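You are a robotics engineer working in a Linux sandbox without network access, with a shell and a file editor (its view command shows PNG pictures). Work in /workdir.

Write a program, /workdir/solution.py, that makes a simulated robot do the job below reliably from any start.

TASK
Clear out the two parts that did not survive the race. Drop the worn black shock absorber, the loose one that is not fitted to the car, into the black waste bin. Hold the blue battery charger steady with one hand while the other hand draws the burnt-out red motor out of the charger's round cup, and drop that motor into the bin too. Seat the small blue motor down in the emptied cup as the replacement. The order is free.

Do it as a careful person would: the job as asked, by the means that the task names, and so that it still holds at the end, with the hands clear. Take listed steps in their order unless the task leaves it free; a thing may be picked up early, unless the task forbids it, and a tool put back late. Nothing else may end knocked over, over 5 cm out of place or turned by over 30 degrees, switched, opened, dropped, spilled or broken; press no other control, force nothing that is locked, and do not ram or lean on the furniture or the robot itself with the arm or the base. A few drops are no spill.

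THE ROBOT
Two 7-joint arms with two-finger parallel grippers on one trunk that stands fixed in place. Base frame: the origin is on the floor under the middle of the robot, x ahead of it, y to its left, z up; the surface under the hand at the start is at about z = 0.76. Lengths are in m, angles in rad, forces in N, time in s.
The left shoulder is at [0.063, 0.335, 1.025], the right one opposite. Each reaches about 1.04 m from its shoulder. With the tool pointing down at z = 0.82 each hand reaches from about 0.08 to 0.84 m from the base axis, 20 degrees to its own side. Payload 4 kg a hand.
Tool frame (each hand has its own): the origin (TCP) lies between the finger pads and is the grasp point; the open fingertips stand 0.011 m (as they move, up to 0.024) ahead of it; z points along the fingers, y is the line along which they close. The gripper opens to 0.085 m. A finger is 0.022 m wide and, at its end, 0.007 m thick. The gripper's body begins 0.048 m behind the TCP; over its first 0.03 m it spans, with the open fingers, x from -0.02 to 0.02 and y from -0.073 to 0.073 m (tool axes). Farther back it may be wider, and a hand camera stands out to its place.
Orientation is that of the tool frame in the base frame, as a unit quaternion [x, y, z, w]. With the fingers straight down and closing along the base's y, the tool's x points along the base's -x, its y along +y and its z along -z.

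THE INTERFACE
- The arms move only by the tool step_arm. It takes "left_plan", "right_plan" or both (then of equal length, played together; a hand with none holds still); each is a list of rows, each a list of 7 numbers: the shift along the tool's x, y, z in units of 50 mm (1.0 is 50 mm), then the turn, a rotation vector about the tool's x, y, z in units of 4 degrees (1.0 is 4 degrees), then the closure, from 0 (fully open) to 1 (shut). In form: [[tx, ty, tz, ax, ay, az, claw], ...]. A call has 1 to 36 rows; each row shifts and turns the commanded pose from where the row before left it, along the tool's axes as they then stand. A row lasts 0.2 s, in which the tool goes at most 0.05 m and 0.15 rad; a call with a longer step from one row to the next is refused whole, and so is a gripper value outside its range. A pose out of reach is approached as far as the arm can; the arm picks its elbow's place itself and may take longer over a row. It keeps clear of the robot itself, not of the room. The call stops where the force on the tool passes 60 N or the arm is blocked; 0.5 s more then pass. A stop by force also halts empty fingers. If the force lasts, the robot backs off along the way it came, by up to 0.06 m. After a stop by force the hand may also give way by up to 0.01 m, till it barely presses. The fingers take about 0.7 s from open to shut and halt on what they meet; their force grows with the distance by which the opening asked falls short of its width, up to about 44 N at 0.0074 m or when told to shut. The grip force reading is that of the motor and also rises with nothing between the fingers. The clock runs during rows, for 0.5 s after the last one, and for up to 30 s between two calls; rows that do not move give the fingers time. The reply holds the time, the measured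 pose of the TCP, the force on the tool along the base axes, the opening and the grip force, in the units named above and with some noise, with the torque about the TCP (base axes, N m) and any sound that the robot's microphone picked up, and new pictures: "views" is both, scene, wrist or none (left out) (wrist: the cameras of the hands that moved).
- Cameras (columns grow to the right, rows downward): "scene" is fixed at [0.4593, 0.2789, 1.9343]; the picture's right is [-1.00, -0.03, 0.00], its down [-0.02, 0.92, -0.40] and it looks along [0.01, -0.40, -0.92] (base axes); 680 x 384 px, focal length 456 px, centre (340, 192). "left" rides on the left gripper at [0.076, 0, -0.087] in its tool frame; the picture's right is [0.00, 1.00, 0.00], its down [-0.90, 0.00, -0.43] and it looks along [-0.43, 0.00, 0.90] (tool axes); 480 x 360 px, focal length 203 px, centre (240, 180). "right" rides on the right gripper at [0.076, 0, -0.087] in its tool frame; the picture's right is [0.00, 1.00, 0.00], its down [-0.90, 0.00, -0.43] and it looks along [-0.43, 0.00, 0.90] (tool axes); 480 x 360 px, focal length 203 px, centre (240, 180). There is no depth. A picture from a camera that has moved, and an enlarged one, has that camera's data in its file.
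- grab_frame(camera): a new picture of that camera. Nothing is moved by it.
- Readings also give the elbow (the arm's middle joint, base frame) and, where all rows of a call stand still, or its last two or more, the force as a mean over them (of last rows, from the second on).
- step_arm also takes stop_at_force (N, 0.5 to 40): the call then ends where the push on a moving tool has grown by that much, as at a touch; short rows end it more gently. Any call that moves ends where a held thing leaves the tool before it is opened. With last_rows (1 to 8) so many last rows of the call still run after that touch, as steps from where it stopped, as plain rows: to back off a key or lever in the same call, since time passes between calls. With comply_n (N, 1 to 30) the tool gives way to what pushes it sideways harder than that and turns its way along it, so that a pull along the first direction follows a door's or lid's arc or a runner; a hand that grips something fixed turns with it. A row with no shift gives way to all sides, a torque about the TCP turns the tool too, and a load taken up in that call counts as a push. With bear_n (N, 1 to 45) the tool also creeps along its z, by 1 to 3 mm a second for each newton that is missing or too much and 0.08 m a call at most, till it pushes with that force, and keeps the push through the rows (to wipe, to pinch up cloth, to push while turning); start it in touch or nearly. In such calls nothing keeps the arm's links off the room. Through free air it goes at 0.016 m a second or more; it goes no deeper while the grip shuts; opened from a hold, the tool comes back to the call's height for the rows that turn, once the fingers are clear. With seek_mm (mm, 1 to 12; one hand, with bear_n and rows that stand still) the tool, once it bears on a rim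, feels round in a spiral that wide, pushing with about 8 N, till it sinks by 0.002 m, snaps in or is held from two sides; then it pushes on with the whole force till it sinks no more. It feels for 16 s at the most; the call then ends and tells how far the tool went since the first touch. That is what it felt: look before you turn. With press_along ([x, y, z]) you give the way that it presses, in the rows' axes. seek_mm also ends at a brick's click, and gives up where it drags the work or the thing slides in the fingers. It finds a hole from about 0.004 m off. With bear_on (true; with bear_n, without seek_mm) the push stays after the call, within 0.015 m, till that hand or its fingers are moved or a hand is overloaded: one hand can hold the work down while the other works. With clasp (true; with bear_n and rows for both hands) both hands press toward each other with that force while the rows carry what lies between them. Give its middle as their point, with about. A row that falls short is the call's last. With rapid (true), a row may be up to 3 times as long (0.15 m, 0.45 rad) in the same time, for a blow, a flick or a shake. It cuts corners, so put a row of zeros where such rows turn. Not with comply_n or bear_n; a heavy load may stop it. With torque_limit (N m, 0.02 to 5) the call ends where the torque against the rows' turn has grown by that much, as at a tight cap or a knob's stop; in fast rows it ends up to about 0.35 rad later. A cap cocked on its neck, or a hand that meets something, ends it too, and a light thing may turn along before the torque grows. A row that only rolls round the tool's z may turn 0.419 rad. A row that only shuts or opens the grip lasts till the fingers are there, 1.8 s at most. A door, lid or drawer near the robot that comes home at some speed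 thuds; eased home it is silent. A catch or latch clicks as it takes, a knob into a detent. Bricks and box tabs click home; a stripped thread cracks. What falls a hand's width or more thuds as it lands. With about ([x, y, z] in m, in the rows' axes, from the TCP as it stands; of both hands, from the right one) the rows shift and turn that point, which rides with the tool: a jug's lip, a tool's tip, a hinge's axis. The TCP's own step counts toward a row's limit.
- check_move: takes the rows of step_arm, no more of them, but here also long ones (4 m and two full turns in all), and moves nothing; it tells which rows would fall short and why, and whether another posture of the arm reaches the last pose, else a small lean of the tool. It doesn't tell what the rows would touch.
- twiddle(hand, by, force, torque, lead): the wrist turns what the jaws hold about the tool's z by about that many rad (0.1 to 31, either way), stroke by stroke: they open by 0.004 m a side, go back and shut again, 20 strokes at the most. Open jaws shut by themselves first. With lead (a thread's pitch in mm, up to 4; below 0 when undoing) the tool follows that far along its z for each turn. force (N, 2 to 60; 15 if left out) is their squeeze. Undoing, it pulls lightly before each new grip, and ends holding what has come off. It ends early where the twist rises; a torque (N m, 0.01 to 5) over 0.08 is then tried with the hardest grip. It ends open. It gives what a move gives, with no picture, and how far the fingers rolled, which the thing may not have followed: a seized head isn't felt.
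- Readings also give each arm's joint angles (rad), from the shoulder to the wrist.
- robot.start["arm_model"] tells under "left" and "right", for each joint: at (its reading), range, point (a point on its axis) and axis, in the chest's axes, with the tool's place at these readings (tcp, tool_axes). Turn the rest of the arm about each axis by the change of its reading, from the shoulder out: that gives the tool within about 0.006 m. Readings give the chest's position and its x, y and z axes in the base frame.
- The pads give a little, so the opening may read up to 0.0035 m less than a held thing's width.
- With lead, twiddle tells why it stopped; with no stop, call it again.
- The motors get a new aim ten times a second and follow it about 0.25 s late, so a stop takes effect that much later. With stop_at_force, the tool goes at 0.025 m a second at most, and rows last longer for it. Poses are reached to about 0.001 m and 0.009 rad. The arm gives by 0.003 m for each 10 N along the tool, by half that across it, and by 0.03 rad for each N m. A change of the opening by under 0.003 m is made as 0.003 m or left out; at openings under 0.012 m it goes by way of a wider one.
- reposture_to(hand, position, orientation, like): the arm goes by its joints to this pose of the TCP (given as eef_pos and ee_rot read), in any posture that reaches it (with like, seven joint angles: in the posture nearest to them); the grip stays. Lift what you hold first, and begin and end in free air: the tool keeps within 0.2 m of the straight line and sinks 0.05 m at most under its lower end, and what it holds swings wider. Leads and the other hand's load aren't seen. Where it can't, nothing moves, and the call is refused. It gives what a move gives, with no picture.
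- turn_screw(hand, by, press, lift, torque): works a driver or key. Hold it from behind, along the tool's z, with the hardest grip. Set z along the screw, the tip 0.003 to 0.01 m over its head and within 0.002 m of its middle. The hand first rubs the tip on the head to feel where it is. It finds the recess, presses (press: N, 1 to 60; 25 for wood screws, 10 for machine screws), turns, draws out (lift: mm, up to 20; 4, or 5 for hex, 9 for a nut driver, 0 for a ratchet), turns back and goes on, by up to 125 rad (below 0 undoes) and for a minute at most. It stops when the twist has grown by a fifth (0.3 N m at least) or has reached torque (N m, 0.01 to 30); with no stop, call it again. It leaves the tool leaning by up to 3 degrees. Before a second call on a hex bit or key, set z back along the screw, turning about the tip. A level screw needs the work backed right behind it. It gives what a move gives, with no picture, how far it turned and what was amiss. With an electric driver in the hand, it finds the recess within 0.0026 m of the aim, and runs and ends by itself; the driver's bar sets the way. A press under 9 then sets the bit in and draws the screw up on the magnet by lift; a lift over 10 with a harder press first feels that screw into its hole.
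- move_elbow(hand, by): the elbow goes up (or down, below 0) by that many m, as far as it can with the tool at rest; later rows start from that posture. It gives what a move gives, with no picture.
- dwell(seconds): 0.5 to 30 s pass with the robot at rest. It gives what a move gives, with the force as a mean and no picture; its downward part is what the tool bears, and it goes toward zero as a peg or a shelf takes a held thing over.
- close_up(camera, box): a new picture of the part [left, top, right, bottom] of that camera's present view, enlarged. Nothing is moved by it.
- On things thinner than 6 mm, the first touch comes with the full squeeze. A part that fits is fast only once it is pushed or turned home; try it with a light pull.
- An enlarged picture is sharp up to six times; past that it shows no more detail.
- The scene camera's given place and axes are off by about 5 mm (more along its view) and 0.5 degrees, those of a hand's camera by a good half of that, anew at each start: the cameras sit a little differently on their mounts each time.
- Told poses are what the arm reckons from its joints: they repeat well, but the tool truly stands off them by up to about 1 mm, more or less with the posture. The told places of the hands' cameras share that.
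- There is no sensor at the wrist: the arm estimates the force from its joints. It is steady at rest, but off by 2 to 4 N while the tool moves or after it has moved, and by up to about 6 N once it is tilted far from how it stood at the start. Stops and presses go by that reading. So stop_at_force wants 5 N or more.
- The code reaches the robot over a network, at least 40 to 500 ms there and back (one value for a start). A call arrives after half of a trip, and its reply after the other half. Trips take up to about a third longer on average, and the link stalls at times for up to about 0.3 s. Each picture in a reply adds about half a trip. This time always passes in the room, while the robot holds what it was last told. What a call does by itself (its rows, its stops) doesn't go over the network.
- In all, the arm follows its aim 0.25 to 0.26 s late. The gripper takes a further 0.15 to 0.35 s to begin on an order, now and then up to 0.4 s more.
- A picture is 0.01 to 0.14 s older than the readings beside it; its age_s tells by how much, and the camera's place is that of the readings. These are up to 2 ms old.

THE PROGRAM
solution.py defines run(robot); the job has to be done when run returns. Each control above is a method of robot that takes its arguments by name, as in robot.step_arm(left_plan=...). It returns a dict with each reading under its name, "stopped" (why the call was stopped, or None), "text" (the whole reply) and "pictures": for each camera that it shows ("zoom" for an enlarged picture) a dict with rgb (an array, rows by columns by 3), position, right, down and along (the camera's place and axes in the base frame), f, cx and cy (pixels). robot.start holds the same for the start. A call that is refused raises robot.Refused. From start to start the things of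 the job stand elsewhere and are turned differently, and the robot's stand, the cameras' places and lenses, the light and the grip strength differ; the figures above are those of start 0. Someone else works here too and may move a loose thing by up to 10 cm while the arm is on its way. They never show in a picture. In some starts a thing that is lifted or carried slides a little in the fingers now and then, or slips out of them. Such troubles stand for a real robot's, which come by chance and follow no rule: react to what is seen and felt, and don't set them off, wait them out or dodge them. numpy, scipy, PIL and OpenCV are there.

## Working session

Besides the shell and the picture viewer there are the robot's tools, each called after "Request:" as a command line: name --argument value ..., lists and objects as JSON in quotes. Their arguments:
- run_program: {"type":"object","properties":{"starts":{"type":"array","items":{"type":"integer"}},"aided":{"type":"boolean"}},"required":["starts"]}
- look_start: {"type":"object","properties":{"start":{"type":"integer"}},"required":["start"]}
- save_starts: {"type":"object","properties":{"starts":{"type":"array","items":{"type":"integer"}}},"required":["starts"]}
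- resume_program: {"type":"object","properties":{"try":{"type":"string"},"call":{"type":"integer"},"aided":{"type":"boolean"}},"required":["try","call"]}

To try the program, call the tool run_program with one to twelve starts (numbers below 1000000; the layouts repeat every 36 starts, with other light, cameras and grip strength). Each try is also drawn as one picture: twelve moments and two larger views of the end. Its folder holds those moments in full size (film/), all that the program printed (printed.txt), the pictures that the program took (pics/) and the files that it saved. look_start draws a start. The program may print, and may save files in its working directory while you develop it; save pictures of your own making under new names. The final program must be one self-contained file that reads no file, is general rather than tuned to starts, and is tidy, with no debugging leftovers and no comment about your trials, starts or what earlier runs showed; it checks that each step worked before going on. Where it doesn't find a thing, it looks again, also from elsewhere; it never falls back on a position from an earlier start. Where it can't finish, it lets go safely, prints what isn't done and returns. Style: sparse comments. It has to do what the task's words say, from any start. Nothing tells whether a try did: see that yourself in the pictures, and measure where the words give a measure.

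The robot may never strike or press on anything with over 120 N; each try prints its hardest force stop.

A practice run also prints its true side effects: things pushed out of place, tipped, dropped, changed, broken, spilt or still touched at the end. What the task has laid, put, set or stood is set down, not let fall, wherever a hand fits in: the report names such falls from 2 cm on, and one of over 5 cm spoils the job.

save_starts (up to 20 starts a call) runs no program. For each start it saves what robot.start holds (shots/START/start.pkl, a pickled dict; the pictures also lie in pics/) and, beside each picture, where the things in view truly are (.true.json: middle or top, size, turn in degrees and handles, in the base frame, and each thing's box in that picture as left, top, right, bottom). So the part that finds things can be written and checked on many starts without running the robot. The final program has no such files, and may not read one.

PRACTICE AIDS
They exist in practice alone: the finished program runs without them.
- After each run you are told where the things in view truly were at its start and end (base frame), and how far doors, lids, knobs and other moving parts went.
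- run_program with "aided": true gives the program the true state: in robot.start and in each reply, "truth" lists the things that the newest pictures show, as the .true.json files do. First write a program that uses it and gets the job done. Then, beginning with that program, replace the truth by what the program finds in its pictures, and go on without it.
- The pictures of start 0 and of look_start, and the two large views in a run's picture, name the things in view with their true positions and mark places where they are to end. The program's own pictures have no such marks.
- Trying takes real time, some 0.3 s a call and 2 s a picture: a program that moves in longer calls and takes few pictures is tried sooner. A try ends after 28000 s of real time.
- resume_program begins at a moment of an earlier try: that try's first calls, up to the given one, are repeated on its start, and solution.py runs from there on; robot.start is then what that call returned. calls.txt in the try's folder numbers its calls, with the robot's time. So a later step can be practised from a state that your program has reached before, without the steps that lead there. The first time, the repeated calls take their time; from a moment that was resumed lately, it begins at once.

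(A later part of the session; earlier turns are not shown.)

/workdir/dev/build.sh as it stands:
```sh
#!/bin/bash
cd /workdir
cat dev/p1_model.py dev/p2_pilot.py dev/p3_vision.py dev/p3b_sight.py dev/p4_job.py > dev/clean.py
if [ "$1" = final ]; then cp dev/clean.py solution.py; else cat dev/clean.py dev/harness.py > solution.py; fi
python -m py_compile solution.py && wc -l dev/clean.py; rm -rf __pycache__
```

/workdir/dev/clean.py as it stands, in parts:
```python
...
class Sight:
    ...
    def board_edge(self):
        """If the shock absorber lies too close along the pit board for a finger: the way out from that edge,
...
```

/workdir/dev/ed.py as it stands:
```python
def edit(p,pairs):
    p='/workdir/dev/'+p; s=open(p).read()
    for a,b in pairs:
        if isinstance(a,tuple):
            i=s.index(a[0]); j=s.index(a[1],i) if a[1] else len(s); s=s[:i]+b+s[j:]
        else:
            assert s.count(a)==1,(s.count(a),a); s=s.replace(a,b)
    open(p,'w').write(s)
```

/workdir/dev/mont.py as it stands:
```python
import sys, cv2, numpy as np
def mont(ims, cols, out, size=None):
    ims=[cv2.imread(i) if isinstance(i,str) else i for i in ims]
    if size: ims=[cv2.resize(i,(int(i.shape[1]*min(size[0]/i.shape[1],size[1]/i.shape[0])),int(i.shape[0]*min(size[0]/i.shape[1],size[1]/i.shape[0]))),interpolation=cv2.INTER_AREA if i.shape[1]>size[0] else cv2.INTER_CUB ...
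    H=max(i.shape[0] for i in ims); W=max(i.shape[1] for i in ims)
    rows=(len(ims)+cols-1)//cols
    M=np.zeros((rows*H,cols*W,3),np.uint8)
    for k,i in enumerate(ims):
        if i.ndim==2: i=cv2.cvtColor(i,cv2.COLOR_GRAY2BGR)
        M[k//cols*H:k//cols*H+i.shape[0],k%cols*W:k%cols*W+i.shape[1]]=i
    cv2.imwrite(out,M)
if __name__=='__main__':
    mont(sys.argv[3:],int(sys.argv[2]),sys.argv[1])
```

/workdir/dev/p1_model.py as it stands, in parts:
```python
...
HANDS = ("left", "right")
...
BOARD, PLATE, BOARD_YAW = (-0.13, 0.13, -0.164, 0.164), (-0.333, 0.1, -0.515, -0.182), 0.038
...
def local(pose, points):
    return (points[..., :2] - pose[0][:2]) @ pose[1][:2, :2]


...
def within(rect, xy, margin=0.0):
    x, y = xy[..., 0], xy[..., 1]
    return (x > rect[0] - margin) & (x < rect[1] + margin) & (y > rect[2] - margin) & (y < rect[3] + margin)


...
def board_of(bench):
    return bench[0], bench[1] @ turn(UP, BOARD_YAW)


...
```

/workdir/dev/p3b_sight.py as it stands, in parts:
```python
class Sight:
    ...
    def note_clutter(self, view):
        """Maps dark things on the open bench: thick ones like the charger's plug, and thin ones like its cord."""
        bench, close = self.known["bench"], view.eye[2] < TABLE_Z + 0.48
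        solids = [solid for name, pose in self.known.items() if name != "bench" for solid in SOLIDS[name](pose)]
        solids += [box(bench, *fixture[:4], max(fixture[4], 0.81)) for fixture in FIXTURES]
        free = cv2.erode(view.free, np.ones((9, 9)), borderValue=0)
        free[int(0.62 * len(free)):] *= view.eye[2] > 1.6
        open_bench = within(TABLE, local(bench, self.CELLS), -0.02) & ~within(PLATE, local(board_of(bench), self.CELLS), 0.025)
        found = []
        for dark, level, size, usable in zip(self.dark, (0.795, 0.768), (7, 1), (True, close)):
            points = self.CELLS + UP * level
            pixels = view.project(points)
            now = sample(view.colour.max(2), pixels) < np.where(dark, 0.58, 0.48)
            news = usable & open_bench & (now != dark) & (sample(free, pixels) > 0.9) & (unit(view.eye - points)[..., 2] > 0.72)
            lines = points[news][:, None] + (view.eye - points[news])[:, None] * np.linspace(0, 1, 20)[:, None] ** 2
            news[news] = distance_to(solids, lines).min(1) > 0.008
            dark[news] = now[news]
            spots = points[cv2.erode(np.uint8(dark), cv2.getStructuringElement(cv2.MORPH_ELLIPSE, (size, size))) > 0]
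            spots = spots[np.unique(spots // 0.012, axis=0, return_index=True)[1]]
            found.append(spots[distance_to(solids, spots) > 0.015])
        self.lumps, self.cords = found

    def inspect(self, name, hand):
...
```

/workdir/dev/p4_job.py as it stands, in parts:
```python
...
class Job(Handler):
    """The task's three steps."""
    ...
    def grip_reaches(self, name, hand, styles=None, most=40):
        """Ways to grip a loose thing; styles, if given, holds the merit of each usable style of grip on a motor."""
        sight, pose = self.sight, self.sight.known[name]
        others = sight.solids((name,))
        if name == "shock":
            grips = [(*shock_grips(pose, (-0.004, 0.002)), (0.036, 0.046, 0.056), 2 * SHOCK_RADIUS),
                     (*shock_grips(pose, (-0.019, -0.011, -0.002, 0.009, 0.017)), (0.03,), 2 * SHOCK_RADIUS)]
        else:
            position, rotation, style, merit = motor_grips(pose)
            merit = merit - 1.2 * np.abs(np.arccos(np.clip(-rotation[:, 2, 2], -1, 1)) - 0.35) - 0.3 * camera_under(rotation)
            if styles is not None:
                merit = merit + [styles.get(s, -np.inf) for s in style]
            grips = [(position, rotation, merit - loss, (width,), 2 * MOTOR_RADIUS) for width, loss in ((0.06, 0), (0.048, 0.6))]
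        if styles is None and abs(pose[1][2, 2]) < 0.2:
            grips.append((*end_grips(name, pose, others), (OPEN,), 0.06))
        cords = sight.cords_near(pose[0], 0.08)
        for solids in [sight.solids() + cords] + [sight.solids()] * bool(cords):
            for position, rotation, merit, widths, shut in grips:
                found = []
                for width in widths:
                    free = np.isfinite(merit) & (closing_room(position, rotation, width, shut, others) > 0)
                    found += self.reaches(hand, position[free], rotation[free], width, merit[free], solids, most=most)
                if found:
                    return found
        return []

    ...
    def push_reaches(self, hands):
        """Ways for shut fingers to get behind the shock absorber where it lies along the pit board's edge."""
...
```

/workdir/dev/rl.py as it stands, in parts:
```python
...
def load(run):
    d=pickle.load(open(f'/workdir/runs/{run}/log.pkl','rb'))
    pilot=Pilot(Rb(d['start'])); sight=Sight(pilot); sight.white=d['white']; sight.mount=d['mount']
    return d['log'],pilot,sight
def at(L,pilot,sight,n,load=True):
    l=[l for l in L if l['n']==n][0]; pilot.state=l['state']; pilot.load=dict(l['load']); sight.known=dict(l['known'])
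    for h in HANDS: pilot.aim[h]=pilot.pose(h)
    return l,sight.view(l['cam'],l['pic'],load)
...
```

```bash
cd /workdir; cat > dev/q15.py <<'E'
import sys; A=sys.argv[1:]; sys.argv=sys.argv[:1]
exec(open('/workdir/dev/rl.py').read().split("if __name__")[0])
L,pilot,sight=load(A[0]); l,v=at(L,pilot,sight,int(A[1])); sight.lumps,sight.cords=l['clutter']
job=Job.__new__(Job); job.pilot,job.sight,job.failed=pilot,sight,[]; job.hand=job.held=None
print({k:np.round(p[0],3) for k,p in sight.known.items()})
print('edge',sight.board_edge())
b=board_of(sight.known['bench']); print('shock in board frame',local(b,sight.known['shock'][0]))
near=[c for c in sight.cords if np.linalg.norm(c-sight.known['shock'][0])<0.12]; print(np.round(near,3)[:,:2].tolist() if near else None)
print('push',len(job.push_reaches(HANDS)))
c=sight.cords; sight.cords=c[:0]; print('push w/o cords',len(job.push_reaches(HANDS)))
E
python dev/q15.py 027_start15 34; python dev/q15.py 027_start15 43
```

```text
{'bench': array([0.889, 0.078, 0.76 ]), 'bin': array([ 0.409, -0.279,  0.76 ]), 'charger': array([0.508, 0.067, 0.8  ]), 'blue': array([0.537, 0.015, 0.8  ])}
{'bench': array([0.889, 0.078, 0.76 ]), 'bin': array([ 0.409, -0.279,  0.76 ]), 'charger': array([0.508, 0.067, 0.8  ]), 'blue': array([0.537, 0.015, 0.8  ]), 'shock': array([ 0.791, -0.099,  0.768])}
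edge (array([ 0.03799086, -0.99927809, -0.        ]), array([-0.06234757, -0.00237035, -0.        ]))
shock in board frame [-0.10460739 -0.17325232]
[[0.8, -0.056], [0.808, -0.06], [0.824, -0.064], [0.816, -0.06], [0.824, -0.048], [0.832, -0.064], [0.828, -0.06], [0.828, -0.048], [0.828, -0.036], [0.828, -0.024], [0.828, -0.012], [0.828, 0.0], [0.84, -0.06], [0.84, -0.048], [0.84, -0.028], [0.84, -0.024], [0.84, -0.012], [0.84, 0.0]]
push 26
push w/o cords 26Traceback (most recent call last):
  File "/workdir/dev/q15.py", line 6, in <module>
    print('edge',sight.board_edge())
                 ~~~~~~~~~~~~~~~~^^
  File "<string>", line 914, in board_edge
KeyError: 'shock'
```

```bash
cd /workdir; sed -i "s/^job=Job/if len(A)>2: sight.known['shock']=(np.array(eval(A[2])),pointing(heading(np.array(float(A[3])))))\njob=Job/" dev/q15.py; python dev/q15.py 027_start15 33 "[0.788,-0.102,0.768]" 0.01;  python dev/q15.py 027_start15 34 "[0.788,-0.102,0.768]" 0.01
```

```text
{'bench': array([0.889, 0.078, 0.76 ]), 'bin': array([ 0.409, -0.279,  0.76 ]), 'charger': array([0.508, 0.067, 0.8  ]), 'shock': array([ 0.788, -0.102,  0.768]), 'blue': array([0.537, 0.015, 0.8  ])}
edge (array([ 0.03799086, -0.99927809, -0.        ]), array([-0.0591918 , -0.00225037, -0.        ]))
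shock in board frame [-0.10776544 -0.17603298]
[[0.76, -0.072], [0.76, -0.06], [0.76, -0.048], [0.76, -0.036], [0.76, -0.024], [0.76, -0.012], [0.756, 0.0], [0.756, 0.012], [0.804, -0.06], [0.816, -0.064], [0.816, -0.06], [0.824, -0.048], [0.828, -0.064], [0.828, -0.06], [0.828, -0.048], [0.828, -0.036], [0.828, -0.024], [0.828, -0.012], [0.828, 0.0], [0.84, -0.064], [0.84, -0.06], [0.84, -0.048], [0.84, -0.036], [0.84, -0.024], [0.84, -0.004], [0.84, 0.0]]
push 23
push w/o cords 23
{'bench': array([0.889, 0.078, 0.76 ]), 'bin': array([ 0.409, -0.279,  0.76 ]), 'charger': array([0.508, 0.067, 0.8  ]), 'blue': array([0.537, 0.015, 0.8  ]), 'shock': array([ 0.788, -0.102,  0.768])}
edge (array([ 0.03799086, -0.99927809, -0.        ]), array([-0.0591918 , -0.00225037, -0.        ]))
shock in board frame [-0.10776544 -0.17603298]
[[0.764, -0.08], [0.764, -0.072], [0.764, -0.06], [0.764, -0.048], [0.76, -0.028], [0.76, -0.024], [0.76, -0.012], [0.76, 0.0], [0.812, -0.06], [0.82, -0.064], [0.816, -0.06], [0.828, -0.064], [0.828, -0.06], [0.828, -0.048], [0.828, -0.036], [0.828, -0.024], [0.828, -0.012], [0.832, 0.0], [0.84, -0.064], [0.84, -0.06], [0.84, -0.048], [0.84, -0.024], [0.84, -0.012], [0.84, 0.0]]
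push 0
push w/o cords 23
```

```bash
cd /workdir/dev; cat > /tmp/e1.py <<'E'
from ed import edit
edit('p4_job.py',[("(-0.019, -0.011, -0.002, 0.009, 0.017)","(-0.012, -0.002, 0.008)")])
edit('p3b_sight.py',[("""        self.lumps, self.cords = found
""","""        xy = local(board_of(bench), found[1])
        self.lumps, self.cords = found[0], found[1][within(BOARD, xy, -0.007) | ~within(BOARD, xy, 0.007)]
""")])
E
PYTHONPATH=. python /tmp/e1.py; ./build.sh; cd ..; cat >> dev/q15.py <<'E'
for h in HANDS:
    R=job.grip_reaches('shock',h); print(h,len(R),[(np.round(r.position,3).tolist(),r.width,round(r.merit,1)) for r in R[:2]])
E
python dev/q15.py 027_start15 8;python dev/q15.py 026_start31 14
```

```text
1830 dev/clean.py
{'bench': array([0.89 , 0.078, 0.76 ]), 'bin': array([ 0.41, -0.28,  0.76]), 'charger': array([0.51 , 0.067, 0.8  ]), 'blue': array([0.919, 0.165, 0.773]), 'shock': array([ 0.784, -0.1  ,  0.768]), 'red': array([0.541, 0.016, 0.802])}
edge (array([ 0.03799086, -0.99927809, -0.        ]), array([-0.05444478, -0.0020699 , -0.        ]))
shock in board frame [-0.11251588 -0.17350231]
[[0.808, -0.06], [0.816, -0.064], [0.816, -0.06], [0.824, -0.048], [0.828, -0.064], [0.828, -0.06], [0.828, -0.048], [0.828, -0.036], [0.828, -0.024], [0.828, -0.012], [0.828, 0.0], [0.84, -0.06], [0.84, -0.048], [0.84, -0.036], [0.84, -0.024], [0.84, 0.0]]
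push 24
push w/o cords 24
left 0 []
right 0 []
{'bench': array([0.89 , 0.077, 0.76 ]), 'charger': array([0.525, 0.093, 0.8  ]), 'bin': array([ 0.32 , -0.195,  0.76 ]), 'blue': array([0.792, 0.198, 0.773]), 'red': array([0.571, 0.056, 0.802]), 'shock': array([ 0.757, -0.09 ,  0.768])}
edge (array([-0.99927809, -0.03799086, -0.        ]), array([-0.01380038,  0.36299301,  0.        ]))
shock in board frame [-0.13970944 -0.16225524]
[[0.824, 0.008], [0.816, 0.012]]
push 0
push w/o cords 30
left 3 [([0.742, -0.073, 0.791], 0.03, np.float64(-3.9)), ([0.741, -0.072, 0.79], 0.03, np.float64(-4.1))]
right 36 [([0.754, -0.098, 0.792], 0.036, np.float64(-2.5)), ([0.754, -0.098, 0.792], 0.036, np.float64(-2.7))]
```

```bash
cd /workdir; cat >> solution.py <<'E'
_sg = shock_grips
def shock_grips(pose, places):
    p, r, m = _sg(pose, places)
    return p, r, m - np.inf
_w = Job.work
Job.work = lambda self, undone: (undone.pop("red"), undone.pop("blue"), _w(self, undone))
E
```

```text
(no output)
```

Request:
run_program --starts '[1,2,7]' --aided true

```text
start 1: the program ran to its end; ended at 64 s after 32 calls; force stops 0; side effects: none; picture: runs/028_start1/film.png
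truly, at the start (base frame, m): shock absorber middle [0.834, -0.078, 0.781], turned -90.0 degrees; waste bin middle [0.324, -0.133, 0.895], turned 13.0 degrees; battery charger middle [0.605, 0.164, 0.79], turned 3.0 degrees; electric motor middle [0.661, 0.145, 0.829], turned 3.0 degrees; electric motor middle [0.796, 0.13, 0.8], turned 3.0 degrees; charger motor cup top [0.661, 0.145, 0.802], turned 3.0 degrees
truly, at the end (base frame, m): shock absorber middle [0.274, -0.166, 0.772], turned -173.0 degrees; waste bin middle [0.324, -0.133, 0.895], turned 13.0 degrees; battery charger middle [0.605, 0.164, 0.79], turned 3.0 degrees; electric motor middle [0.661, 0.145, 0.829], turned 3.0 degrees; electric motor middle [0.796, 0.13, 0.8], turned 3.0 degrees; charger motor cup top [0.661, 0.145, 0.802], turned 3.0 degrees; kitchen scale middle [0.32, -0.55, 0.769], turned -90.0 degrees; battery pack middle [0.505, -0.57, 0.771], turned -94.0 degrees
truly, parts that move: motor shaft turns from 0 (shut) to 360 (open) degrees: 0 at the start, 0 to 0 on the way, 0 at the end; front right car wheel turns from 0 (shut) to 360 (open) degrees: -0 at the start, -0 to -0 on the way, -0 at the end; rear right car wheel turns from 0 (shut) to 360 (open) degrees: -0 at the start, -0 to -0 on the way, -0 at the end; charger mode dial turns from 0 (shut) to 120 (open) degrees: 0 at the start, 0 to 0 on the way, 0 at the end; front suspension arm turns from 0 (shut) to 6 (open) degrees: -0 at the start, -0 to -0 on the way, -0 at the end; front suspension arm turns from 0 (shut) to 6 (open) degrees: -0 at the start, -0 to -0 on the way, -0 at the end; left steering hub turns from -18 (shut) to 18 (open) degrees: -0 at the start, -0 to -0 on the way, -0 at the end; front left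 car wheel turns from 0 (shut) to 360 (open) degrees: -0 at the start, -0 to -0 on the way, -0 at the end
Done: the shock absorber and the red motor are in the bin, and the blue motor is in the cup.

start 2: the program ran to its end; ended at 59 s after 30 calls; force stops 0; side effects: none; picture: runs/028_start2/film.png
truly, at the start (base frame, m): shock absorber middle [0.834, -0.028, 0.781], turned -90.0 degrees; waste bin middle [0.317, -0.235, 0.895], turned -164.0 degrees; battery charger middle [0.464, 0.124, 0.79], turned -157.0 degrees; electric motor middle [0.405, 0.123, 0.829], turned -157.0 degrees; electric motor middle [0.877, 0.17, 0.8], turned -43.0 degrees; charger motor cup top [0.405, 0.123, 0.802], turned -157.0 degrees; charger start key middle [0.438, 0.173, 0.802], slid to -0.0 (shut 0.0, open 0.002); charger mode dial middle [0.484, 0.191, 0.81], turned to 0.0 degrees (shut 0.0, open 120.0)
truly, at the end (base frame, m): shock absorber middle [0.332, -0.228, 0.772], turned 5.0 degrees; waste bin middle [0.317, -0.235, 0.895], turned -164.0 degrees; battery charger middle [0.464, 0.124, 0.79], turned -157.0 degrees; electric motor middle [0.405, 0.123, 0.829], turned -157.0 degrees; electric motor middle [0.877, 0.17, 0.8], turned -43.0 degrees; charger motor cup top [0.405, 0.123, 0.802], turned -157.0 degrees
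truly, parts that move: charger start key slides from 0 (shut) to 2 (open) mm: -0 at the start, -0 to -0 on the way, -0 at the end; charger mode dial turns from 0 (shut) to 120 (open) degrees: 0 at the start, 0 to 0 on the way, 0 at the end; motor shaft turns from 0 (shut) to 360 (open) degrees: -0 at the start, -0 to -0 on the way, -0 at the end; rear right car wheel turns from 0 (shut) to 360 (open) degrees: -0 at the start, -0 to -0 on the way, -0 at the end; front left car wheel turns from 0 (shut) to 360 (open) degrees: -0 at the start, -0 to -0 on the way, -0 at the end; front suspension arm turns from 0 (shut) to 6 (open) degrees: -0 at the start, -0 to -0 on the way, -0 at the end; front suspension arm turns from 0 (shut) to 6 (open) degrees: -0 at the start, -0 to -0 on the way, -0 at the end; kitchen scale tare button slides from 0 (shut) to 2 (open) mm: -0 at the start, -0 to -0 on the way, -0 at the end
Done: the shock absorber and the red motor are in the bin, and the blue motor is in the cup.

start 7: the program ran to its end; ended at 65 s after 33 calls; force stops 0; side effects: none; picture: runs/028_start7/film.png
truly, at the start (base frame, m): shock absorber middle [0.884, -0.028, 0.781], turned -90.0 degrees; waste bin middle [0.442, -0.132, 0.895], turned 141.0 degrees; battery charger middle [0.669, 0.129, 0.79], turned 179.0 degrees; electric motor middle [0.614, 0.151, 0.829], turned 179.0 degrees; electric motor middle [0.902, 0.224, 0.8], turned 92.0 degrees; charger motor cup top [0.614, 0.151, 0.802], turned 179.0 degrees
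truly, at the end (base frame, m): shock absorber middle [0.438, -0.165, 0.772], turned -123.0 degrees; waste bin middle [0.442, -0.132, 0.895], turned 141.0 degrees; battery charger middle [0.669, 0.129, 0.79], turned 179.0 degrees; electric motor middle [0.614, 0.151, 0.829], turned 179.0 degrees; electric motor middle [0.902, 0.224, 0.8], turned 92.0 degrees; kitchen scale middle [0.37, -0.5, 0.769], turned -90.0 degrees
truly, parts that move: charger mode dial turns from 0 (shut) to 120 (open) degrees: 0 at the start, 0 to 0 on the way, 0 at the end; lower washers drawer slides from 0 (shut) to 125 (open) mm: 0 at the start, 0 to 0 on the way, 0 at the end; motor shaft turns from 0 (shut) to 360 (open) degrees: 0 at the start, 0 to 0 on the way, 0 at the end; front right car wheel turns from 0 (shut) to 360 (open) degrees: -0 at the start, -0 to -0 on the way, -0 at the end; front suspension arm turns from 0 (shut) to 6 (open) degrees: -0 at the start, -0 to -0 on the way, -0 at the end; right steering hub turns from -18 (shut) to 18 (open) degrees: -0 at the start, -0 to -0 on the way, -0 at the end; rear right car wheel turns from 0 (shut) to 360 (open) degrees: -0 at the start, -0 to -0 on the way, -0 at the end; front suspension arm turns from 0 (shut) to 6 (open) degrees: -0 at the start, -0 to -0 on the way, -0 at the end
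Done: the shock absorber and the red motor are in the bin, and the blue motor is in the cup.
```

```bash
cd /workdir; for s in 1 2 7; do grep -E "pinch|width|!!" runs/028_start$s/dbg.txt; done
```

```text
  pinch l [0.831 -0.077 0.799] az-8 t35 w85 m-1.3 t=30
   -> width 0.0612
  pinch l [0.833 -0.027 0.798] az-9 t30 w85 m-1.4 t=24
   -> width 0.0612
   !! NoWay no hand can get at the shock absorber
   !! NoWay no hand can get at the shock absorber
  pinch l [0.881 -0.029 0.798] az-9 t40 w85 m-1.4 t=30
   -> width 0.0613
```

```bash
cd /workdir; dev/build.sh
```

```text
1830 dev/clean.py
```

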